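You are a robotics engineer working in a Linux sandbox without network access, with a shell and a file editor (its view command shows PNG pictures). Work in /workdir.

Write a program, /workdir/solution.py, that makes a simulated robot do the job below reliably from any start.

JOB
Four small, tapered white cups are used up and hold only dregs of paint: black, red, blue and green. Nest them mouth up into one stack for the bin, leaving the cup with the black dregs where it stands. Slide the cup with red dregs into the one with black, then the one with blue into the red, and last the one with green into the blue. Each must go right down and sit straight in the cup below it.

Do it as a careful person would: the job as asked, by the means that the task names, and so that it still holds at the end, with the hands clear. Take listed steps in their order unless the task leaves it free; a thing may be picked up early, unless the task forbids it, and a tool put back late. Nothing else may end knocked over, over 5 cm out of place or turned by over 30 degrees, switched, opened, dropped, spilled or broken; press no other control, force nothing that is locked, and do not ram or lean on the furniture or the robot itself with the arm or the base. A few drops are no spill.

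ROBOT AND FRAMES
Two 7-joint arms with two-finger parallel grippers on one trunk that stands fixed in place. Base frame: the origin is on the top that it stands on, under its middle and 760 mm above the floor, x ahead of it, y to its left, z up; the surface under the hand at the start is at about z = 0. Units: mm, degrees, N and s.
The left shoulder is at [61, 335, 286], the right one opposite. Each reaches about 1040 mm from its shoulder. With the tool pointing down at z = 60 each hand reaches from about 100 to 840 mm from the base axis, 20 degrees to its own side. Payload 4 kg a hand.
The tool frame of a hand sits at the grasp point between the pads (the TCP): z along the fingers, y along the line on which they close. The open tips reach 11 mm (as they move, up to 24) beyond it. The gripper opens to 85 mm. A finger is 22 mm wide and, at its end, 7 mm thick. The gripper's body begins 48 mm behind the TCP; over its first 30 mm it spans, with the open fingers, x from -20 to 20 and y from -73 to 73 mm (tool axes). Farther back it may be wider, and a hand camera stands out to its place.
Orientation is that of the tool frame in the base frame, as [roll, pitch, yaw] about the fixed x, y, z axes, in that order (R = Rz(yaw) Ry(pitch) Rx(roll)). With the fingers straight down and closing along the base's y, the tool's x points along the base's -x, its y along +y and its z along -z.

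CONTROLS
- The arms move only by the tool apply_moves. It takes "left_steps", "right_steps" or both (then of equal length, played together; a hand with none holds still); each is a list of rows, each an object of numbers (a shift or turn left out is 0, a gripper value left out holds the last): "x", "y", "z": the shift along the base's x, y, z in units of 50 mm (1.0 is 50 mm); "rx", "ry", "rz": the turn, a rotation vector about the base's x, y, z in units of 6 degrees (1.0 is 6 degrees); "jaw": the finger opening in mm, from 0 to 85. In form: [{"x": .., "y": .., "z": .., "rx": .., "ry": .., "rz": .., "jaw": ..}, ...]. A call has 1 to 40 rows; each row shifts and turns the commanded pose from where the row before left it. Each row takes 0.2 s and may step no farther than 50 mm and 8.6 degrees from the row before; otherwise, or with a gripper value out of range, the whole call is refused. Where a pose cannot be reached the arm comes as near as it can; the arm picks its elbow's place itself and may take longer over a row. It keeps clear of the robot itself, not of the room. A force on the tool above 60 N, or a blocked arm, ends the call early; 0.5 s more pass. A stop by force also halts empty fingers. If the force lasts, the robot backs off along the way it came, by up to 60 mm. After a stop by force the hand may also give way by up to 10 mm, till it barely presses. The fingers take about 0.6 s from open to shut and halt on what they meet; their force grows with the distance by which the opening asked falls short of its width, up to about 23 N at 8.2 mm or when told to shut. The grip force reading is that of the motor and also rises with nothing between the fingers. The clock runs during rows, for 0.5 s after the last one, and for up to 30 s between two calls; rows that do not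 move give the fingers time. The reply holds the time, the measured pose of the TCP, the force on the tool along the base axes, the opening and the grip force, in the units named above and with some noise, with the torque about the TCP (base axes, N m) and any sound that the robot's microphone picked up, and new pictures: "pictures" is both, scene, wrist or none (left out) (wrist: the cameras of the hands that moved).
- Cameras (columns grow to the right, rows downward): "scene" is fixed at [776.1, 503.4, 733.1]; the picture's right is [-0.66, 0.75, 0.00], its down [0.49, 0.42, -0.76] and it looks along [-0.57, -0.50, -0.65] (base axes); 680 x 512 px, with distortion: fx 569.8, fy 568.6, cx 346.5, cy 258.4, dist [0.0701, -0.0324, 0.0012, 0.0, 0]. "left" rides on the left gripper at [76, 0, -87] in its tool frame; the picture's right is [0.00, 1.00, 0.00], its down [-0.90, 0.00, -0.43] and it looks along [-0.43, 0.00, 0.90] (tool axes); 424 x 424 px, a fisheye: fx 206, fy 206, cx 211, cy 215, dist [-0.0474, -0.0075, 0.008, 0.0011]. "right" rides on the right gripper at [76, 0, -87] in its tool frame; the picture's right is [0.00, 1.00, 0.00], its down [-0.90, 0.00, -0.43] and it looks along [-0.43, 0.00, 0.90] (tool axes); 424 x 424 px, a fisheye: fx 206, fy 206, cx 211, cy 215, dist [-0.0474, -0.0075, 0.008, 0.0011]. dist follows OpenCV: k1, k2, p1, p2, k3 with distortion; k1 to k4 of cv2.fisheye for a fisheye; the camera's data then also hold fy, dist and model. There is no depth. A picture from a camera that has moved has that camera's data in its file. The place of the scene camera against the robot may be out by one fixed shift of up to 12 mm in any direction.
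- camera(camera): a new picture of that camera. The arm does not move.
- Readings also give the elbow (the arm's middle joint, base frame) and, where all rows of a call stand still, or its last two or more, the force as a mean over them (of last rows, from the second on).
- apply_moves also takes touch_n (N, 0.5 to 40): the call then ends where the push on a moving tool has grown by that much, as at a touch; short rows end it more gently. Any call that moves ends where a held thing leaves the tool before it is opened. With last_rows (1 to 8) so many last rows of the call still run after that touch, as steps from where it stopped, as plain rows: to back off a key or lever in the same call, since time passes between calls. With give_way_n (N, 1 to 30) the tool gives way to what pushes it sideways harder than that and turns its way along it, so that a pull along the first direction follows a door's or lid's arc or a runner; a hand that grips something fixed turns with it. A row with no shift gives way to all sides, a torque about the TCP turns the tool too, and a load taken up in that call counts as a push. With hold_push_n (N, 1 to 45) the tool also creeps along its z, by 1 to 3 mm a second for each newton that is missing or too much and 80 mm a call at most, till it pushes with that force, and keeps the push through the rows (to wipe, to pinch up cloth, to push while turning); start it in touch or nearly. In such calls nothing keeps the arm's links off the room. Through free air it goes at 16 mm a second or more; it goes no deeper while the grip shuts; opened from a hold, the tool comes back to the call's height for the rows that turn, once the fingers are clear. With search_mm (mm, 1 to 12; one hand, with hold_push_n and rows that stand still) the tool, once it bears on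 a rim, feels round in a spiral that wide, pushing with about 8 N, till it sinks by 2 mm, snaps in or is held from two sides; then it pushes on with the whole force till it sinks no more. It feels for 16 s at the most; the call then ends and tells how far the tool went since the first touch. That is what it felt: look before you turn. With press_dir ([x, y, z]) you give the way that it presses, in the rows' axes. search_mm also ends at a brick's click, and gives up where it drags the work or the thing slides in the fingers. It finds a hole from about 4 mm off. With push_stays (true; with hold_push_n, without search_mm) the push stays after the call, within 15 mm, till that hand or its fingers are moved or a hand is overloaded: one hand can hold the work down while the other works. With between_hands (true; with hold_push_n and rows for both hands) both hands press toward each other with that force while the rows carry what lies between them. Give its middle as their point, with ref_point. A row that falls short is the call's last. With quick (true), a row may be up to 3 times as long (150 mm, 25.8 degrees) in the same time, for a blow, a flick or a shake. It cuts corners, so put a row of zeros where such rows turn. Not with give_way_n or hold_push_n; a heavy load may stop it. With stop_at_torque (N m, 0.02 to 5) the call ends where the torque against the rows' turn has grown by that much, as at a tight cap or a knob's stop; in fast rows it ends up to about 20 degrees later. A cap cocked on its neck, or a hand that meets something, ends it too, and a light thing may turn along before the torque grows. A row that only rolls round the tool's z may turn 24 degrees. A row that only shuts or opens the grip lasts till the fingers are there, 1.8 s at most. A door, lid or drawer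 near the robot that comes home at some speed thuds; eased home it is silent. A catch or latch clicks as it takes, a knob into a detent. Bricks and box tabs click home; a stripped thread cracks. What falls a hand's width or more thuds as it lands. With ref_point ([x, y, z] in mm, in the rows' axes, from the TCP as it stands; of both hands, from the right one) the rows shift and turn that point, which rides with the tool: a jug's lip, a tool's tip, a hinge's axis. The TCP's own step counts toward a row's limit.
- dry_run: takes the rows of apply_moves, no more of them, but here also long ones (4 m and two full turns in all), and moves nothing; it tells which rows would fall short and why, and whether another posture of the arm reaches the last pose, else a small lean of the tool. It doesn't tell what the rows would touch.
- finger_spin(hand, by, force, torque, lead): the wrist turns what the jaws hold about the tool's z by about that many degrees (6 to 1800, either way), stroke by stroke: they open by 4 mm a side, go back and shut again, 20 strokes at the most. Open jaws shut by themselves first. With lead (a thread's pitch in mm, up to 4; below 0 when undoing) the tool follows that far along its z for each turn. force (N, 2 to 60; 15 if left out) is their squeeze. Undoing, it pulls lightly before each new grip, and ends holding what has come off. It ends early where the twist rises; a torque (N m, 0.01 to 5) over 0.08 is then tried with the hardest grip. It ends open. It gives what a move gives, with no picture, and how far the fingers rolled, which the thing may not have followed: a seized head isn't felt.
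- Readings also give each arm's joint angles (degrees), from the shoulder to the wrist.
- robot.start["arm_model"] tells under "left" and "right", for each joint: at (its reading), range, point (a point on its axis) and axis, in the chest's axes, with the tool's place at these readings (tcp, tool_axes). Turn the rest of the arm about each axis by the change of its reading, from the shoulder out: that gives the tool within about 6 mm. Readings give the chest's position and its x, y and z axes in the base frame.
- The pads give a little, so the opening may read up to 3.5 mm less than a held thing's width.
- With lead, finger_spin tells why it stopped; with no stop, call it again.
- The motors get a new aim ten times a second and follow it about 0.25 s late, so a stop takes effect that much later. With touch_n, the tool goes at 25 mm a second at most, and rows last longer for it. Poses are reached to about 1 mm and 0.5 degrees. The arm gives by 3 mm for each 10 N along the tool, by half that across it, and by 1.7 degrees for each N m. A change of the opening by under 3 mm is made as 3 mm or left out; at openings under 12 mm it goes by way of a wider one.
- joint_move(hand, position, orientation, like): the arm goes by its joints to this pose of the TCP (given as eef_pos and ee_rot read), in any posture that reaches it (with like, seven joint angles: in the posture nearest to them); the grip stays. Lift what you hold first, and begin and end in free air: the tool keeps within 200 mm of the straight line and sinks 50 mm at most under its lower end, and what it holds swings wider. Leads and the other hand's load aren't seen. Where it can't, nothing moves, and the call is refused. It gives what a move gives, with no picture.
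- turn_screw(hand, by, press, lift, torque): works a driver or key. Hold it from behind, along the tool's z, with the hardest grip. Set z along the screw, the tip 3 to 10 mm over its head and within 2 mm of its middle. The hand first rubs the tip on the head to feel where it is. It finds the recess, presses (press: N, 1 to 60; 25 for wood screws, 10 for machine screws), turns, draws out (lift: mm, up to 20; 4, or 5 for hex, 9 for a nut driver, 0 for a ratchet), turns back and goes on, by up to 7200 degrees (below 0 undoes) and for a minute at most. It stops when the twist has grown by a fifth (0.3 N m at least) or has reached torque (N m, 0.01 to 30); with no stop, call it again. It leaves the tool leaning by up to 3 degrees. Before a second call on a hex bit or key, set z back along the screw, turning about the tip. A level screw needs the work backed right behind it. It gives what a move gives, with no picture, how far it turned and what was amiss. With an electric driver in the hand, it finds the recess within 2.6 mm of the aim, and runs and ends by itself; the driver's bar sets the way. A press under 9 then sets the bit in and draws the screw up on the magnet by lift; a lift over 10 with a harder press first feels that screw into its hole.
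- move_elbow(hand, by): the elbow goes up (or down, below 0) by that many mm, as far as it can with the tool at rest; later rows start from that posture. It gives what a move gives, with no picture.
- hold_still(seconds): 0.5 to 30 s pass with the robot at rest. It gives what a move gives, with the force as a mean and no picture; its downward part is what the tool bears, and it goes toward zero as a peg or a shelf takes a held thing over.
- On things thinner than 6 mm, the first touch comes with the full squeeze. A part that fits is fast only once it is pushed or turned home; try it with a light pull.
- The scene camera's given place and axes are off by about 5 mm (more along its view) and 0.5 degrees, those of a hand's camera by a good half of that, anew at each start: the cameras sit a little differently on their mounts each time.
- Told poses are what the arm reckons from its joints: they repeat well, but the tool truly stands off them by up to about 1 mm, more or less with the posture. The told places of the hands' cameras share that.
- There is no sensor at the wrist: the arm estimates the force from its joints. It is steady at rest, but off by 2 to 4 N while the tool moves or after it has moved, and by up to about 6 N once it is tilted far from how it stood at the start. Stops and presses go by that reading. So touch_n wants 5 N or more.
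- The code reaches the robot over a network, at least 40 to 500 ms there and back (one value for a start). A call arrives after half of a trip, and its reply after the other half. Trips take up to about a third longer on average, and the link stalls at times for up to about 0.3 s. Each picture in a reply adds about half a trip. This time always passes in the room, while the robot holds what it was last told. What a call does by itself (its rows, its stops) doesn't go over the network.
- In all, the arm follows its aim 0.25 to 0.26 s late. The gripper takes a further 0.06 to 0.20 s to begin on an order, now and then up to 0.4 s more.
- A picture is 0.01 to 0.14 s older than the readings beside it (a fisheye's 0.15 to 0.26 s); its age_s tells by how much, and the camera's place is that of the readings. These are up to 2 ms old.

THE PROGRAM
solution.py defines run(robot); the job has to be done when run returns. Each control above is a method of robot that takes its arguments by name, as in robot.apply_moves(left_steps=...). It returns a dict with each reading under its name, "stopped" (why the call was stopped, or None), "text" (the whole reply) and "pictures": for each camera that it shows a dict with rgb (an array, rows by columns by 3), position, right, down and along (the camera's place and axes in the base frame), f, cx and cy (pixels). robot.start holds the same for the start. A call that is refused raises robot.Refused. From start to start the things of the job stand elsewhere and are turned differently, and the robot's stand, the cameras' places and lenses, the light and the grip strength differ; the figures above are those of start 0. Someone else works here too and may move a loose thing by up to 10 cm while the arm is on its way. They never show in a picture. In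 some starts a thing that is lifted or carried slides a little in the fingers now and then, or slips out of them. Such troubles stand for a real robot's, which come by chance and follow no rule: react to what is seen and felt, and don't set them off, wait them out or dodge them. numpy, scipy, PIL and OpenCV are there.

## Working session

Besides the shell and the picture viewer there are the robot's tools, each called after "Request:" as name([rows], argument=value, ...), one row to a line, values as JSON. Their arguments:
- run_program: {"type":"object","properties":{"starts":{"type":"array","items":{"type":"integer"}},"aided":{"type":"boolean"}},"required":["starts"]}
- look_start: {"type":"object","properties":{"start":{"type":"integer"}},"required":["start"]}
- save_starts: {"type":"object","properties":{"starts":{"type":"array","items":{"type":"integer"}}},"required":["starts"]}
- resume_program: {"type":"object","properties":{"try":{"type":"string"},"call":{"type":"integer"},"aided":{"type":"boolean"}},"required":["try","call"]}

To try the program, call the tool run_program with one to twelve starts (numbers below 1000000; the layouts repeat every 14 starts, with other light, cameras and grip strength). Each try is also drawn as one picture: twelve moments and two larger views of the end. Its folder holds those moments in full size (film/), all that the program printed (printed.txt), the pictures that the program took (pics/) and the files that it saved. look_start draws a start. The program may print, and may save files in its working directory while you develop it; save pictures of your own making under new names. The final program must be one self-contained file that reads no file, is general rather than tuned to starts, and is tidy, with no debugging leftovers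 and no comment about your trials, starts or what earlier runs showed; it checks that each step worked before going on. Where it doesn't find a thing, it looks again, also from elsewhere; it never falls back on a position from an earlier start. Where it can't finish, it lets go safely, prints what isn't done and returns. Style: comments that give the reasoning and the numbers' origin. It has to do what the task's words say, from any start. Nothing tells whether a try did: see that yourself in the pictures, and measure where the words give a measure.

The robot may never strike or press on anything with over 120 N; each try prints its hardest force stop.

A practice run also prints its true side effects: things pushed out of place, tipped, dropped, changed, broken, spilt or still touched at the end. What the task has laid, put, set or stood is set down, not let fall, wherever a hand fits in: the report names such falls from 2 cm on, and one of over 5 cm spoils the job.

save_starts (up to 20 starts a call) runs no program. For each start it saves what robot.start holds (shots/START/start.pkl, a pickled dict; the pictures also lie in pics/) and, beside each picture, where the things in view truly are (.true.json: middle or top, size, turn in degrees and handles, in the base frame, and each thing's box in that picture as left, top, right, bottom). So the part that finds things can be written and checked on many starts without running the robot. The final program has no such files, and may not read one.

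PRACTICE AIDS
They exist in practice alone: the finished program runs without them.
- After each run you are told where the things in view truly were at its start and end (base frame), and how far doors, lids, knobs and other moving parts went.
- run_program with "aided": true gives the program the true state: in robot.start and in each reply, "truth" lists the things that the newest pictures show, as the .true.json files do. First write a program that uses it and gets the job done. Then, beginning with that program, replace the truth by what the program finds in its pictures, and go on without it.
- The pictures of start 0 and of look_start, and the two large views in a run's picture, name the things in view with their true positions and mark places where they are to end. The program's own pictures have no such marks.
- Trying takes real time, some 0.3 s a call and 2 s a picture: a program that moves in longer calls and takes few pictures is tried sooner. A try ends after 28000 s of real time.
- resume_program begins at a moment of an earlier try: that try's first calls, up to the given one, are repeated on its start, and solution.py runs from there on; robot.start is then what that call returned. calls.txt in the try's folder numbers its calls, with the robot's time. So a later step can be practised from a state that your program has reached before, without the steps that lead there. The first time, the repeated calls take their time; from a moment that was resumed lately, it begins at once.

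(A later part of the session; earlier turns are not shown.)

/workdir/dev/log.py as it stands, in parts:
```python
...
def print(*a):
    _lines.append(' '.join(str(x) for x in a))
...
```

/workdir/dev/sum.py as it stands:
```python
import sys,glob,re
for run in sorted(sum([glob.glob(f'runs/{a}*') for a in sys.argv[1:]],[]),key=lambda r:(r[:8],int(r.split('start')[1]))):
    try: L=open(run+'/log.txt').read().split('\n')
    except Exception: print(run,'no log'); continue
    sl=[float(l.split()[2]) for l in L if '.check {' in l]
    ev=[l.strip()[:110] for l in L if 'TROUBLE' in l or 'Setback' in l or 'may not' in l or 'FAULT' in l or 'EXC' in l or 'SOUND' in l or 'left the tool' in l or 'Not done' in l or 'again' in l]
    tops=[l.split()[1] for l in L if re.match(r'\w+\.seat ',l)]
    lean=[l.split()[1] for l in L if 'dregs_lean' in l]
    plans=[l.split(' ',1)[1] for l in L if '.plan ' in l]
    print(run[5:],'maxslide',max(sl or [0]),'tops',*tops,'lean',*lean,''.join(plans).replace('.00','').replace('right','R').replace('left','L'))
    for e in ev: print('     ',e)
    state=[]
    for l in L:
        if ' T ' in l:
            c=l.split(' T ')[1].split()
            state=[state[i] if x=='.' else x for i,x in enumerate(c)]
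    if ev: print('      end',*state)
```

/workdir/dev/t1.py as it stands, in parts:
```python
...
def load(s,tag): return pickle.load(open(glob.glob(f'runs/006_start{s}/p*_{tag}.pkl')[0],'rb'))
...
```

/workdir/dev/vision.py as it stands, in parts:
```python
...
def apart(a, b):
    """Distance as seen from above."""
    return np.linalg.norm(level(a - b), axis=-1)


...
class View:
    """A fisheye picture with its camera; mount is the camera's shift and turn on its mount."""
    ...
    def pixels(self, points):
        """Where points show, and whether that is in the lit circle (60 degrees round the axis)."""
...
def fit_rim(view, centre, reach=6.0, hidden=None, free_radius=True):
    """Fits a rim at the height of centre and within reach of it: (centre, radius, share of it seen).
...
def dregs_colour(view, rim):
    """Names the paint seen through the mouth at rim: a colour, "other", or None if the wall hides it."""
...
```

Request:
run_program(starts=[75,78,80], aided=true)

```text
start 75: the program ran to its end; ended at 133 s after 94 calls; force stops 0; side effects: none; picture: runs/021_start75/film.png
truly, at the start (base frame, mm): small cup middle [230.0, -130.0, 29.0], turned -90.0 degrees; black paint cup middle [202.0, 38.0, 29.0], turned 95.0 degrees; small cup middle [238.0, 162.0, 29.0], turned -95.0 degrees; small cup middle [122.0, 55.0, 29.0], turned 112.0 degrees; hair dryer middle [359.0, 357.0, 24.0], turned -50.0 degrees; gold stirring stick middle [460.0, -28.0, 92.0], turned -145.0 degrees; gold paint cup middle [474.0, -18.0, 69.0], turned -90.0 degrees; canvas middle [500.0, 0.0, 31.0], turned -90.0 degrees; nozzle cap middle [597.0, -249.0, 154.0], turned -90.0 degrees; white paint cup middle [590.0, 430.0, 59.0], turned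 -90.0 degrees; riser block middle [377.0, -124.0, 12.0], turned -91.0 degrees; gold paint flip lid middle [473.0, -340.0, 98.0], turned to -0.0 degrees (shut 0.0, open 150.0); flip-top cap middle [473.0, -340.0, 88.0], turned -168.0 degrees; absorbent pad middle [556.0, 1.0, 1.0], its own corners [[279.0, 274.0, 1.0], [273.0, -265.0, 1.0], [833.0, -271.0, 1.0], [839.0, 268.0, 1.0]], 100% lying open; screw cap middle [433.0, -414.0, 133.0], turned -162.0 degrees; hair dryer cord middle [699.0, 329.0, 17.0]
truly, at the end (base frame, mm): small cup middle [203.0, 39.0, 56.0], turned -98.0 degrees; black paint cup middle [203.0, 39.0, 29.0], turned 94.0 degrees; small cup middle [203.0, 39.0, 82.0], turned -94.0 degrees; small cup middle [203.0, 39.0, 109.0], turned 104.0 degrees; screw cap middle [433.0, -414.0, 133.0], turned -162.0 degrees; gold paint flip lid middle [473.0, -340.0, 98.0], turned to -0.0 degrees (shut 0.0, open 150.0); screw cap middle [610.0, -520.0, 213.0], turned -110.0 degrees; flip-top cap middle [473.0, -340.0, 88.0], turned -168.0 degrees; silicone oil bottle middle [433.0, -414.0, 70.0], turned -162.0 degrees; nozzle cap middle [597.0, -249.0, 154.0], turned -90.0 degrees; metallic gold paint bottle middle [473.0, -340.0, 46.0], turned -168.0 degrees; hair dryer middle [359.0, 357.0, 24.0], turned -50.0 degrees; hair dryer switch middle [388.0, 333.0, 25.0], slid to -0.0 (shut 0.0, open 20.0); white paint cup middle [590.0, 430.0, 59.0], turned -90.0 degrees; paint conditioner bottle middle [610.0, -520.0, 110.0], turned -110.0 degrees; squeeze bottle middle [597.0, -249.0, 69.0], turned -90.0 degrees
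truly, parts that move: gold paint flip lid turns from 0 (shut) to 150 (open) degrees: -0 at the start, -0 to -0 on the way, -0 at the end; spray bottle trigger turns from 0 (shut) to 20 (open) degrees: -0 at the start, -0 to -0 on the way, -0 at the end; hair dryer switch slides from 0 (shut) to 20 (open) mm: -0 at the start, -0 to -0 on the way, -0 at the end

start 78: the program ran to its end; ended at 201 s after 117 calls; force stops 0; side effects: none; picture: runs/021_start78/film.png
truly, at the start (base frame, mm): small cup middle [229.0, -104.0, 29.0], turned 82.0 degrees; black paint cup middle [186.0, -2.0, 29.0], turned 175.0 degrees; small cup middle [193.0, 153.0, 29.0], turned -42.0 degrees; small cup middle [99.0, 22.0, 29.0], turned -3.0 degrees; gold stirring stick middle [460.0, -28.0, 92.0], turned -145.0 degrees; gold paint cup middle [474.0, -18.0, 69.0], turned -90.0 degrees; nozzle cap middle [597.0, -249.0, 154.0], turned -90.0 degrees; canvas middle [500.0, 0.0, 31.0], turned -90.0 degrees; riser block middle [377.0, -124.0, 12.0], turned -91.0 degrees; gold paint flip lid middle [473.0, -340.0, 98.0], turned to -0.0 degrees (shut 0.0, open 150.0); squeeze bottle middle [597.0, -249.0, 69.0], turned -90.0 degrees; flip-top cap middle [473.0, -340.0, 88.0], turned -168.0 degrees; absorbent pad middle [556.0, 1.0, 1.0], its own corners [[279.0, 274.0, 1.0], [273.0, -265.0, 1.0], [833.0, -271.0, 1.0], [839.0, 268.0, 1.0]], 100% lying open; hair dryer switch middle [388.0, 333.0, 25.0], slid to -0.0 (shut 0.0, open 20.0); screw cap middle [433.0, -414.0, 133.0], turned -162.0 degrees; metallic gold paint bottle middle [473.0, -340.0, 46.0], turned -168.0 degrees
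truly, at the end (base frame, mm): small cup middle [189.0, -3.0, 55.0], turned 76.0 degrees; black paint cup middle [189.0, -3.0, 29.0], turned 175.0 degrees; small cup middle [189.0, -3.0, 81.0], turned -46.0 degrees; small cup middle [189.0, -3.0, 107.0], turned 0.0 degrees; screw cap middle [433.0, -414.0, 133.0], turned -162.0 degrees; gold paint flip lid middle [473.0, -340.0, 98.0], turned to -0.0 degrees (shut 0.0, open 150.0); screw cap middle [610.0, -520.0, 213.0], turned -110.0 degrees; flip-top cap middle [473.0, -340.0, 88.0], turned -168.0 degrees; silicone oil bottle middle [433.0, -414.0, 70.0], turned -162.0 degrees; nozzle cap middle [597.0, -249.0, 154.0], turned -90.0 degrees; metallic gold paint bottle middle [473.0, -340.0, 46.0], turned -168.0 degrees; hair dryer middle [359.0, 357.0, 24.0], turned -50.0 degrees; hair dryer switch middle [388.0, 333.0, 25.0], slid to -0.0 (shut 0.0, open 20.0); white paint cup middle [590.0, 430.0, 59.0], turned -90.0 degrees; paint conditioner bottle middle [610.0, -520.0, 110.0], turned -110.0 degrees; squeeze bottle middle [597.0, -249.0, 69.0], turned -90.0 degrees
truly, parts that move: gold paint flip lid turns from 0 (shut) to 150 (open) degrees: -0 at the start, -0 to -0 on the way, -0 at the end; hair dryer switch slides from 0 (shut) to 20 (open) mm: -0 at the start, -0 to -0 on the way, -0 at the end

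start 80: the program ran to its end; ended at 171 s after 102 calls; force stops 0; side effects: none; picture: runs/021_start80/film.png
truly, at the start (base frame, mm): small cup middle [222.0, -233.0, 29.0], turned -39.0 degrees; black paint cup middle [207.0, -23.0, 29.0], turned 107.0 degrees; small cup middle [188.0, 111.0, 29.0], turned -92.0 degrees; small cup middle [130.0, 20.0, 29.0], turned -90.0 degrees; screw cap middle [433.0, -464.0, 133.0], turned -162.0 degrees; gold paint flip lid middle [473.0, -390.0, 98.0], turned to -0.0 degrees (shut 0.0, open 150.0); screw cap middle [610.0, -570.0, 213.0], turned -110.0 degrees; flip-top cap middle [473.0, -390.0, 88.0], turned -168.0 degrees; nozzle cap middle [597.0, -299.0, 154.0], turned -90.0 degrees; silicone oil bottle middle [433.0, -464.0, 70.0], turned -162.0 degrees; metallic gold paint bottle middle [473.0, -390.0, 46.0], turned -168.0 degrees; gold stirring stick middle [460.0, -78.0, 92.0], turned -145.0 degrees; paint conditioner bottle middle [610.0, -570.0, 110.0], turned -110.0 degrees; gold paint cup middle [474.0, -68.0, 69.0], turned -90.0 degrees; squeeze bottle middle [597.0, -299.0, 69.0], turned -90.0 degrees; canvas middle [500.0, -50.0, 31.0], turned -90.0 degrees
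truly, at the end (base frame, mm): small cup middle [209.0, -22.0, 56.0], turned -9.0 degrees; black paint cup middle [209.0, -22.0, 29.0], turned 107.0 degrees; small cup middle [209.0, -22.0, 82.0], turned -91.0 degrees; small cup middle [209.0, -22.0, 108.0], turned -93.0 degrees; screw cap middle [433.0, -464.0, 133.0], turned -162.0 degrees; gold paint flip lid middle [473.0, -390.0, 98.0], turned to -0.0 degrees (shut 0.0, open 150.0); flip-top cap middle [473.0, -390.0, 88.0], turned -168.0 degrees; screw cap middle [610.0, -570.0, 213.0], turned -110.0 degrees; nozzle cap middle [597.0, -299.0, 154.0], turned -90.0 degrees; silicone oil bottle middle [433.0, -464.0, 70.0], turned -162.0 degrees; metallic gold paint bottle middle [473.0, -390.0, 46.0], turned -168.0 degrees; hair dryer middle [359.0, 307.0, 24.0], turned -50.0 degrees; white paint cup middle [590.0, 380.0, 59.0], turned -90.0 degrees; hair dryer switch middle [388.0, 283.0, 25.0], slid to -0.0 (shut 0.0, open 20.0); squeeze bottle middle [597.0, -299.0, 69.0], turned -90.0 degrees; paint conditioner bottle middle [610.0, -570.0, 110.0], turned -110.0 degrees
truly, parts that move: gold paint flip lid turns from 0 (shut) to 150 (open) degrees: -0 at the start, -0 to -0 on the way, -0 at the end; hair dryer switch slides from 0 (shut) to 20 (open) mm: -0 at the start, -0 to -0 on the way, -0 at the end
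```

```bash
cd /workdir; python3 dev/sum.py 021; cat dev/vision.py dev/ctl.py > solution.py; python3 -c "import solution"; tail -22 solution.py
```

```text
021_start75 maxslide 0.98 tops lean 0.24 1.14 0.09 (red (R -1 0))(red (R -1 0))(blue (R -1 0))(green (R -1 10))
      FAULT setdown 1
      Setback: injected.
      end 203,39,56/0 203,39,29/0 203,39,82/0 203,39,109/0
021_start78 maxslide 14.64 tops lean 0.53 0.17 0.41 (red (R 1 10))(blue (R 1 0))(blue (R 1 0))(green None)(green (R 1 0))(green (R 1 0))
      FAULT setdown 2
      Setback: injected.
      Setback: the green cup is not to be seen.
      Setback: the green cup is no longer where it was.
      end 189,-3,55/0 189,-3,29/0 189,-3,81/0 189,-3,107/0
021_start80 maxslide 8.1 tops lean 0.74 0.31 0.39 (red (R -1 -30))(red (R -1 0))(blue (R -1 0))(green (R -1 0))
      FAULT setdown 1
      Setback: injected.
      end 209,-22,56/0 209,-22,29/0 209,-22,82/0 209,-22,108/1
                    self.lower()
        self.park(self.arm)


def run(robot):
    job = Job(robot)
    for _ in range(8):  # enough for two mishaps with each cup
        try:
            job.take_stock()
            job.work()
            break
        except Trouble as trouble:
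            print(f"Setback: {trouble}.")
    try:
        job.leave()
    except Trouble as trouble:
        print(f"The hand may not be clear: {trouble}.")
    undone = range(ORDER.index(job.proved or ORDER[0]) + 1, len(ORDER))
    for i in undone:
        print(f"Not done: the {ORDER[i]} cup into the {ORDER[i - 1]} one.")
    if not undone:
        print("Done: black, red, blue and green are nested in one stack.")
```

```bash
cd /workdir; grep -v " pic " runs/021_start78/log.txt | cut -c1-175 | sed -n '22,92p' | grep -v "^      #.* T \(\. \)*[0-9,-]*/0\( \.\)*$"
```

```text
seat.move ([187.1 -23.9  87.4] (0.10 -0.50 10.70))
      #28 t51.7 T 187,-2,55/0 187,-2,29/0 . .
seat.move ([186.8 -24.5  87.9] (2.00 0.50 2.50))
seat.let_go 83.00
inspect.fit_rim ([187.1  -0.5  83. ] 27.08 1.00)
inspect.dregs_lean 0.53
my_inspect.inspect True
my_plan.plan (blue (right 1 0.00))
pinch.fit_rim ([192.  153.5  57. ] 27.98 0.67)
      #39 t69.0 T . . 194,152,29/1 .
learn.calibrate [-0.9 -1.   3.7  0.1 -0.2 -0.2]
      #41 t72.0 T . . 193,152,136/2 .
      #42 t74.8 T . . 187,-3,135/2 .
Setback: injected.
      #43 t76.3 T . . 187,-2,135/2 .
      #44 t77.8 T . . 188,-3,169/2 .
      #45 t79.3 T . . 151,21,170/2 .
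      #47 t82.6 T . . 151,172,167/1 .
      #49 t85.9 T . . 262,171,167/1 .
      #50 t0.0 T . . 261,172,167/1 .
      #51 t89.1 T . . 261,22,167/1 .
      #53 t92.2 T . . 260,-128,167/1 .
      #54 t0.0 T . . 261,-128,167/1 .
      #55 t95.1 T . . 151,-128,167/1 .
take_stock.survey {red [187.1  -0.9  83. ]}
      #57 t100.3 T . . 195,151,129/1 .
      #58 t102.4 T . . 195,151,48/1 .
      #59 STOP row 7 (right hand): the force on the tool changed by as much as was a
lower.let_go 57.00
my_plan.plan (blue (right 1 0.00))
pinch.fit_rim ([194. 153.  57.] 27.73 0.74)
      #68 t119.3 T . . 195,151,29/1 .
learn.calibrate [-0.9 -0.9  3.3  0.1 -0.2 -0.2]
      #70 t122.3 T . . 195,151,136/1 .
      #71 t125.0 T . . 188,-3,136/1 .
aim.check {slide -1.34 rim [186.7  -1.9 164.8] F (1.10 1.70 0.80) op 6.10}
aim.fit_rim ([186.9  -1.2  83. ] 27.26 0.47)
      #74 t131.3 T 187,-2,54/1 187,-3,29/1 187,-2,81/1 .
      #74 STOP row 16 (right hand): the force on the tool changed by as much as was 
seat.move ([186.4 -24.6 114.1] (0.90 2.20 1.60))
      #75 t0.0 T 187,-2,55/1 . . .
seat.check {slide -0.78 rim [186.4  -0.9 109.8] F (0.90 2.20 1.60) op 6.10}
      #76 t133.7 T 188,-1,54/0 188,-2,29/0 188,-1,80/0 .
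seat.move ([187.3 -24.2 112.9] (-0.40 -0.20 8.40))
      #77 t135.3 T 188,-2,54/1 188,-3,29/1 188,-2,80/1 .
seat.move ([186.7 -24.7 113.3] (2.10 0.10 -0.40))
      #78 t136.8 T 188,-3,54/0 188,-3,29/0 188,-3,80/0 .
seat.let_go 109.00
inspect.fit_rim ([188.2  -1.6 109. ] 27.19 1.00)
inspect.dregs_lean 0.17
my_inspect.inspect True
my_plan.plan (green None)
Setback: the green cup is not to be seen.
take_stock.survey {blue [188.4  -1.6 109. ] green [100.4  22.9  57. ]}
my_plan.plan (green (right 1 0.00))
pinch.fit_rim ([99.  22.8 57. ] 27.16 0.43)
Setback: the green cup is no longer where it was.
take_stock.survey {blue [188.3  -2.  109. ] green [100.4  22.5  57. ]}
my_plan.plan (green (right 1 0.00))
pinch.fit_rim ([98.3 23.4 57. ] 27.80 0.50)
learn.calibrate [-0.8 -1.   3.6  0.1 -0.2 -0.2]
      #101 t171.9 T . . . 99,22,35/1
      #102 t173.4 T . . . 114,22,35/1
      #103 t176.0 T . . . 114,23,154/1
      #104 t177.9 T . . . 189,-2,148/1
      #105 t0.0 T . . . 188,-2,148/1
aim.check {slide 13.86 rim [188.2  -0.3 175.8] F (0.20 1.00 -0.40) op 5.80}
aim.fit_rim ([188.6  -2.7 109. ] 27.28 0.42)
      #106 t179.9 T . . . 189,-4,148/1
```

```bash
cd /workdir; cat > dev/t7.py <<'E'
import pickle,glob,re,sys,numpy as np,cv2
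sys.path.insert(0,'/workdir'); import solution as S
rng=np.random.default_rng(0); T=[];F=[];ims=[]
for r in sorted(glob.glob('runs/01[2-8]*')+glob.glob('runs/021*')):
    L=open(r+'/log.txt').read().split('\n'); mount=np.zeros(6); n=None
    for l in L:
        m=re.search(r'calibrate \[(.*)\]',l)
        if m: mount=np.array(m[1].split(),float)
        m=re.search(r' pic (\d+)',l)
        if m: n=int(m[1])
        if l.startswith('pinch.fit_rim'):
            d=pickle.load(open(glob.glob(r+'/p%02d_*.pkl'%n)[0],'rb')); v=S.View(d['pic'],mount)
            c=np.array(re.search(r'\[(.*)\]',l)[1].split(),float)
            cups=np.array([t['centre'] for t in d['truth'] if t['name'] in('small cup','black paint cup')])
            if not len(cups): continue
            near=cups[np.argmin(S.apart(cups,c))]
            if S.apart(near,c)>6: continue
            seen,rad,sh=S.fit_rim(v,c,reach=8.0); T.append((sh,S.apart(seen,near),r[5:],n,S.dregs_colour(v,seen),c[:2].round()))
            ims.append((sh,v,seen))
            for k in range(4):
                a=rng.uniform(0,6.3); dd=rng.uniform(14,70); g=c+[dd*np.cos(a),dd*np.sin(a),0]
                s2,_,sh2=S.fit_rim(v,g,reach=8.0)
                if S.apart(cups,s2).min()>5: F.append((sh2,S.apart(cups,s2).min(),S.dregs_colour(v,s2)))
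T.sort(key=lambda t:t[0]); print(len(T),np.percentile([t[0] for t in T],[0,2,5,25,50,100]).round(2),'max err',max(t[1] for t in T).round(1))
for t in T[:8]: print(round(t[0],2),round(t[1],1),*t[2:])
F.sort(key=lambda t:-t[0]); print(len(F),[(round(a,2),round(b),c) for a,b,c in F[:10]])
ims.sort(key=lambda t:t[0]); out=[]
for sh,v,seen in ims[:4]:
    uv=v.pixels(seen)[0].round().astype(int); im=v.picture['rgb']
    out.append(cv2.resize(cv2.getRectSubPix(im,(130,130),tuple(map(float,uv))),(300,300),interpolation=cv2.INTER_CUBIC))
cv2.imwrite('dev/z.png',np.hstack(out)[...,::-1])
E
python3 dev/t7.py 2>&1 | sed 's/np.float64//g'
```

```text
222 [0.36 0.47 0.53 0.62 0.67 0.86] max err 3.4
0.36 0.6 014_start33 18 other [204.  37.]
0.44 0.7 013_start24 16 green [130.  19.]
0.44 0.7 021_start78 25 green [99. 23.]
0.46 0.3 013_start22 16 green [99. 22.]
0.46 0.6 017_start69 18 green [144.  65.]
0.49 0.9 017_start64 18 green [100.  22.]
0.5 0.2 015_start50 15 green [99. 22.]
0.5 1.4 021_start78 27 green [98. 23.]
871 [((0.4), 52, None), ((0.4), 56, None), ((0.39), 55, None), ((0.35), 22, None), ((0.35), 66, 'other'), ((0.35), 27, 'other'), ((0.35), 62, None), ((0.35), 47, None), ((0.33), 47, None), ((0.32), 70, 'other')]
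```

View /workdir/dev/z.png

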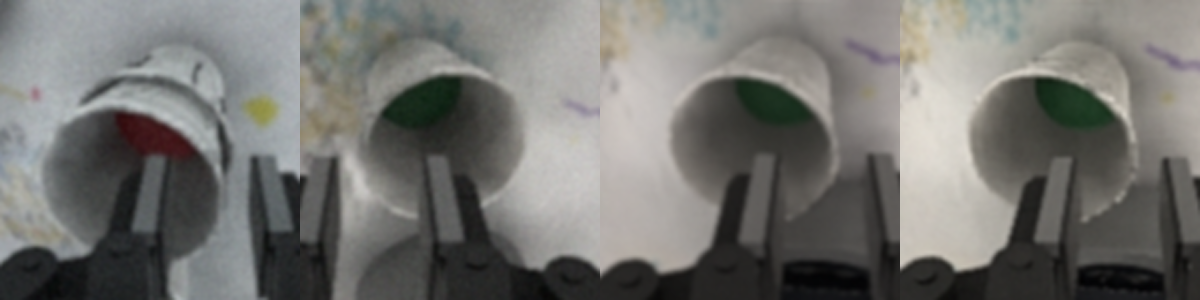

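```bash
cd /workdir; cat >> dev/t7.py <<'E'
from collections import Counter
print('true colours',Counter(t[4] for t in T))
print('true with None',sorted(round(t[0],2) for t in T if t[4] is None)[:10])
print('false with a paint colour',[(round(a,2),round(b),c) for a,b,c in F if c in S.ORDER][:14])
E
python3 dev/t7.py 2>&1 | sed 's/np.float64//g' | tail -3
for k in aim.fit_rim inspect.fit_rim; do echo $k $(grep -h "^$k" runs/01[2-8]*/log.txt runs/021*/log.txt | awk '{print $NF}' | tr -d ')' | sort -g | head -12); done
echo check $(grep -ho "share [0-9.]*" runs/01[2-6]*/log.txt | awk '{print $2}' | sort -g | head -12); echo miss $(grep -ho "miss [0-9.]*" runs/01[2-6]*/log.txt | awk '{print $2}' | sort -gr | head -8)
```

```text
true colours Counter({'red': 78, 'blue': 74, 'green': 69, 'other': 1})
true with None []
false with a paint colour [((0.28), 15, 'red'), ((0.24), 12, 'blue'), ((0.22), 15, 'black'), ((0.21), 21, 'black'), ((0.21), 12, 'red'), ((0.19), 12, 'blue'), ((0.19), 11, 'green'), ((0.18), 18, 'black'), ((0.18), 21, 'black'), ((0.18), 10, 'black'), ((0.18), 19, 'black'), ((0.18), 11, 'blue'), ((0.18), 14, 'black'), ((0.18), 10, 'red')]
aim.fit_rim 0.04 0.10 0.12 0.18 0.32 0.36 0.36 0.38 0.38 0.39 0.39 0.39
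inspect.fit_rim 0.85 0.90 0.93 0.93 0.94 0.94 0.94 0.96 0.96 0.96 0.96 0.96
check 0.39 0.40 0.40 0.40 0.40 0.42 0.42 0.42 0.42 0.42 0.42 0.42
miss 2.63 1.95 1.76 1.74 1.65 1.58 1.53 1.49
```

```bash
cd /workdir && ls && ls dev && grep -n "share < 0.45" -B8 -A8 dev/ctl.py && wc -l dev/vision.py dev/ctl.py solution.py
```

```text
dev
pics
runs
shots
solution.py
start0
a.png
aided.py
b.png
base.py
build.sh
ctl.py
ctl_v15.py
fault.py
list.py
log.py
m0.png
m1.png
m2.png
m3.png
mont.py
solution_24of24.py
sum.py
t1.py
t2.py
t3.py
t4.py
t5.py
t6.py
t7.py
tops.png
tops.py
v0.py
v1.py
vision.py
vision2.py
vision_v15.py
z.png
355-        z = max(self.ceiling() + 2 * TIP, PLATE[1, 2] + TIP + 10)  # the tips pass over cups and bracket
356-        arm.rise(z)
357-        arm.go([*pos[:2], z], rot, jaw=JAW_READY)
358-        for _ in range(3):
359-            arm.go(pos - HOVER * rot[:, 2])
360-            view = arm.look()
361-            seen, _, share = fit_rim(view, rim, reach=8.0)
362-            # From here the fingers hide up to half of the rim, and the wall may hide the paint.
363:            if share < 0.45 or dregs_colour(view, seen) not in (colour, None):
364-                raise Trouble(f"the {colour} cup is no longer where it was")
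365-            rim, moved = seen, apart(seen, rim)
366-            pos, rot = pinch_pose(rim, heading, wall)
367-            if moved < 3.0:  # well within what the open fingers have to spare
368-                break
369-        self.rims[colour] = rim
370-        arm.go(pos - HOVER * rot[:, 2])
371-        if arm.move(pos, touch_n=TOUCH + 1) and np.linalg.norm(arm.pos - pos) > 3:
  239 dev/vision.py
  546 dev/ctl.py
  785 solution.py
 1570 total
```

```bash
cd /workdir && cat dev/vision.py
```

```text
"""Nests four used paint cups into one stack: red into black, blue into red, green into blue.

The cups are thin, and a grip across the mouth would dent them. So each is pinched by its wall, one
finger inside and one outside, which also leaves room for it to go right down into the cup below.
Only the hand cameras are used: they see the paint from above, and from close by they place a rim
to about half a millimetre. After any trouble the program looks at the table anew and goes on from
what it finds there.

Units are mm, degrees and N, in the base frame. A cup's place ("rim") is the middle of its mouth.
"""

import cv2
import numpy as np
from scipy.optimize import least_squares
from scipy.spatial.transform import Rotation

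UP = np.array([0.0, 0.0, 1.0])
ORDER = ("black", "red", "blue", "green")  # the stack, from the bottom up

# The cups' measured sizes.
HEIGHT = 58.0   # foot to the top of the rim
BEAD = 57.0     # foot to the middle of the rolled rim, the bright ring that a camera sees
RIM_R = 27.2    # radius of that ring
DREGS_Z = 6.0   # foot to the surface of the paint
DREGS_R = 18.0  # radius of that surface
TAPER = 7.0     # the wall's angle to the axis
PITCH = 26.0    # rim to rim of two cups that are nested right down


def unit(v):
    return v / np.linalg.norm(v, axis=-1, keepdims=True)


def level(v):
    return v * [1.0, 1.0, 0.0]


def apart(a, b):
    """Distance as seen from above."""
    return np.linalg.norm(level(a - b), axis=-1)


def stacked_z(colour):
    """The height of this cup's rim once it is in the stack."""
    return BEAD + PITCH * ORDER.index(colour)


# ---------------------------------------------------------------------------------------- seeing


def spokes(n):
    """n level unit vectors, evenly spread."""
    t = np.arange(n) * 2 * np.pi / n
    return np.c_[np.cos(t), np.sin(t), np.zeros(n)]


class View:
    """A fisheye picture with its camera; mount is the camera's shift and turn on its mount."""

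    def __init__(self, picture, mount):
        self.picture = picture
        told = np.array([picture["right"], picture["down"], picture["along"]], float)
        self.eye = np.array(picture["position"], float) + mount[:3] @ told
        self.axes = Rotation.from_rotvec(mount[3:], degrees=True).as_matrix() @ told

    def pixels(self, points):
        """Where points show, and whether that is in the lit circle (60 degrees round the axis)."""
        p = self.picture
        q = (np.asarray(points, float) - self.eye) @ self.axes.T
        r = np.hypot(q[..., 0], q[..., 1]) + 1e-9
        t = np.arctan2(r, q[..., 2])
        scale = t * np.polyval([*p["dist"][::-1], 1.0], t * t) / r
        uv = scale[..., None] * q[..., :2] * [p["f"], p["fy"]] + [p["cx"], p["cy"]]
        size = np.array(p["rgb"].shape[1::-1])
        return uv, (t < 1.05) & (uv > 1).all(-1) & (uv < size - 2).all(-1)

    def colours(self, points):
        """The picture's RGB at a grid of points (rows, columns, 3); NaN outside the picture."""
        uv, inside = self.pixels(points)
        rgb = cv2.remap(self.picture["rgb"].astype(np.float32), uv.astype(np.float32), None, cv2.INTER_CUBIC)
        rgb[~inside] = np.nan
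        return rgb

    def greys(self, points):
        return self.colours(points).mean(-1)

    def onto(self, points, z):
        """Slides points along their lines of sight to the height z."""
        rays = points - self.eye
        return self.eye + rays * (z - self.eye[2]) / rays[..., 2:]

    def mm_per_pixel(self, point):
        return np.linalg.norm(point - self.eye) / self.picture["f"]


def bright_line(inner, crest, outer, white):
    """How much crest looks like a thin bright line, as a share of white.

    The cups are white on a white table, but the rolled rim catches more light than either. A plain
    edge, as of a stain or a finger, falls off to one side only, so the weaker side counts most.
    """
    rise, fall = crest - inner, crest - outer
    line = 0.75 * np.minimum(rise, fall) + 0.25 * np.minimum(np.maximum(rise, fall), 0.15 * white)
    return np.nan_to_num(np.where(crest > 0.6 * white, line / white, 0.0))


def trace_rim(view, centre, reach, hidden):
    """Looks along 72 spokes for the sharpest bright line within reach of the expected rim.

    Returns the spokes, how far outside the expected rim the line lies, and its contrast (0 if unseen).
    """
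    step = 0.25
    gap = int(round(1.6 * max(1.0, view.mm_per_pixel(centre)) / step))  # just past the bead, or its blur
    offsets = np.arange(-int(reach / step) - gap, int(reach / step) + gap + 1) * step
    fan = spokes(3 * 72)
    points = centre + fan[:, None] * (RIM_R + offsets)[None, :, None]
    grey = view.greys(points)
    if hidden is not None:
        grey[hidden(points)] = np.nan
    # Each spoke is the mean of three neighbours, against the camera's grain.
    grey = cv2.GaussianBlur(np.roll(grey, 1, 0).reshape(72, 3, -1).mean(1), (7, 1), 1.5)
    crest, inner, outer = grey[:, gap:-gap], grey[:, :-2 * gap], grey[:, 2 * gap:]
    white = np.nanpercentile(crest, 80) if np.isfinite(crest).any() else 255.0
    line = bright_line(inner, crest, outer, white)
    best = line.argmax(1)
    return fan[::3], offsets[gap:-gap][best], line.max(1) * (best > 0) * (best < line.shape[1] - 1)


def fit_rim(view, centre, reach=6.0, hidden=None, free_radius=True):
    """Fits a rim at the height of centre and within reach of it: (centre, radius, share of it seen).

    hidden tells which points lie behind something. A rim counts in full from 3 % of contrast on;
    under 1.2 % a line is only grain.
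    """
    near = max(0.7, 0.6 * view.mm_per_pixel(centre))  # how well a point of the rim can be placed
    for width in (reach, 3.0, 2.5):
        fan, offset, contrast = trace_rim(view, centre, width, hidden)
        weight = np.clip(contrast / 0.03, 0, 1)
        design = np.c_[fan[:, :2], np.ones(len(fan))]  # offset = shift along the spoke + extra radius
        stiff = np.diag([1e-3, 1e-3, 0.5 if free_radius else 30.0])
        # Begin with the shift that most spokes agree on, so that stains cannot pull the fit.
        grid = np.arange(-width, width + 0.1, 0.5)
        shifts = np.array([(x, y, 0.0) for x in grid for y in grid])
        fit = shifts[(np.exp(-((offset - shifts @ design.T) / (1.5 * near)) ** 2) @ weight).argmax()]
        for _ in range(6):
            w = weight * np.clip(1 - ((offset - design @ fit) / (2.5 * near)) ** 2, 0, 1) ** 2
            fit = np.linalg.solve(design.T @ (design * w[:, None]) + stiff, design.T @ (w * offset))
        centre = centre + level(fit)
    return centre, RIM_R + fit[2], np.mean((np.abs(offset - design @ fit) < near) & (contrast > 0.012))


def dregs_colour(view, rim):
    """Names the paint seen through the mouth at rim: a colour, "other", or None if the wall hides it."""
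    radii = np.sqrt(np.linspace(0.02, 0.75, 14)) * DREGS_R
    disc = rim - (BEAD - DREGS_Z) * UP + spokes(36)[:, None] * radii[None, :, None]
    seen = apart(view.onto(disc, rim[2]), rim) < RIM_R - 2.5 - 1.5 * view.mm_per_pixel(rim)
    paint = view.colours(disc)[seen]
    paint = paint[np.isfinite(paint).all(-1)]
    if len(paint) < 0.2 * seen.size:
        return None
    # Dividing by the white rim takes out the camera's colour cast and brightness.
    ring = view.colours(rim + spokes(72)[None] * RIM_R)[0]
    rgb = np.median(paint, 0) / np.nanpercentile(ring, 70, axis=0)
    _, second, first = np.sort(rgb)
    if not second < 0.36:  # all four paints are dark in two channels; gold, white and the table are not
        return "other"
    # Glare adds to all channels alike, so the lead of the strongest one tells the colour. It is
    # about 0.01 for black and 0.07 or more for green, the dullest of the three.
    return ("red", "green", "blue")[rgb.argmax()] if first - second > 0.035 else "black"


def dregs_lean(view, rim):
    """How far a cup seen from straight above leans: its paint then lies off the rim's middle."""
    steps = np.arange(-26.0, 26.1, 0.5)
    grid = np.stack([*np.meshgrid(steps, steps), np.zeros((len(steps),) * 2)], -1)
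    grey, off = view.greys(rim - (BEAD - DREGS_Z) * UP + grid), np.linalg.norm(grid, axis=-1)
    paint, wall = np.nanmedian(grey[off < 10]), np.nanmedian(grey[(off > DREGS_R + 4) & (off < 26)])
    middle = grid[(grey < (paint + wall) / 2) & (off < 26)].mean(0)
    return np.degrees(np.arctan2(np.linalg.norm(middle), BEAD - DREGS_Z))


def ring_candidates(view, z):
    """The ten places at height z where the picture, redrawn as a plan, best resembles a rim."""
    cell = 1.5  # about a pixel, seen from the lookouts
    count = int(min(1.1 * (view.eye[2] - z), 340.0) / cell)  # farther out the paint is hidden anyway
    steps = np.arange(-count, count + 1) * cell
    plan = np.stack([*np.meshgrid(view.eye[0] + steps, view.eye[1] + steps, indexing="ij"),
                     np.full((len(steps),) * 2, z)], -1)
    grey = cv2.GaussianBlur(view.greys(plan), (3, 3), 0.5)
    white = np.nanpercentile(grey, 70)
    gap = max(2.5, 1.9 * view.mm_per_pixel(plan[count, count]))

    def shifted(image, v):
        move = np.float32([[1, 0, -v[1] / cell], [0, 1, -v[0] / cell]])
        return cv2.warpAffine(image, move, image.shape, borderValue=np.nan)

    score = np.zeros_like(grey)  # the share of a rim's spokes that would meet a bright line
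    for spoke in spokes(32):
        line = bright_line(shifted(grey, -gap * spoke), grey, shifted(grey, gap * spoke), white)
        line = np.clip(line / 0.05, 0, 1).astype(np.float32)
        # Blur and the camera's unknown place make the ring look a little larger or smaller.
        sizes = [shifted(line, spoke * (RIM_R + extra)) for extra in (-1.0, 0.3, 1.6)]
        score += np.nan_to_num(np.fmax.reduce(sizes)) / 32
    peaks = np.argwhere((score == cv2.dilate(score, np.ones((15, 15), np.uint8))) & (score > 0.25))
    return [plan[tuple(p)] for p in sorted(peaks, key=lambda p: -score[tuple(p)])[:10]]


def sight(view, heights):
    """The cups whose rims may lie at these heights, as (colour, view, rim, misfit).

    There is no depth, but a rim taken at the wrong height comes out with the wrong radius.
    """
    found = []
    for z in heights:
        for guess in ring_candidates(view, z):
            rim, radius, share = fit_rim(view, guess, reach=4.0)
            colour = dregs_colour(view, rim)
            if share > 0.55 and colour in ORDER:  # stains and edges do not follow most of a circle
                found.append((colour, view, rim, abs(radius - RIM_R - 0.3) - share))  # blur adds 0.3
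    return found


def fit_mount(sightings):
    """The camera's shift and turn on its mount, from rims sighted in several poses.

    A sighting is (name, view, rim as it appears there, rim as it is known to be or None).
    Sightings of one name show one rim, whose place on the table is solved for as well.
    """
    guess = {name: rim for name, _, rim, known in sightings if known is None}
    # The mounts are told to be off by about 3 mm, more along the view, and 0.3 degrees.
    spread = np.array([3.0, 3.0, 4.0, 0.3, 0.3, 0.3])

    def misses(x):
        rims = {name: guess[name] + [*x[6 + 2 * i:8 + 2 * i], 0.0] for i, name in enumerate(guess)}
        off = [View(view.picture, x[:6]).pixels(rims.get(name, known))[0] - view.pixels(rim)[0]
               for name, view, rim, known in sightings]
        return np.r_[np.concatenate(off) / 0.5, x[:6] / spread]  # a rim's middle is good to half a pixel

    return least_squares(misses, np.zeros(6 + 2 * len(guess)), loss="soft_l1", f_scale=2.0).x[:6]
```

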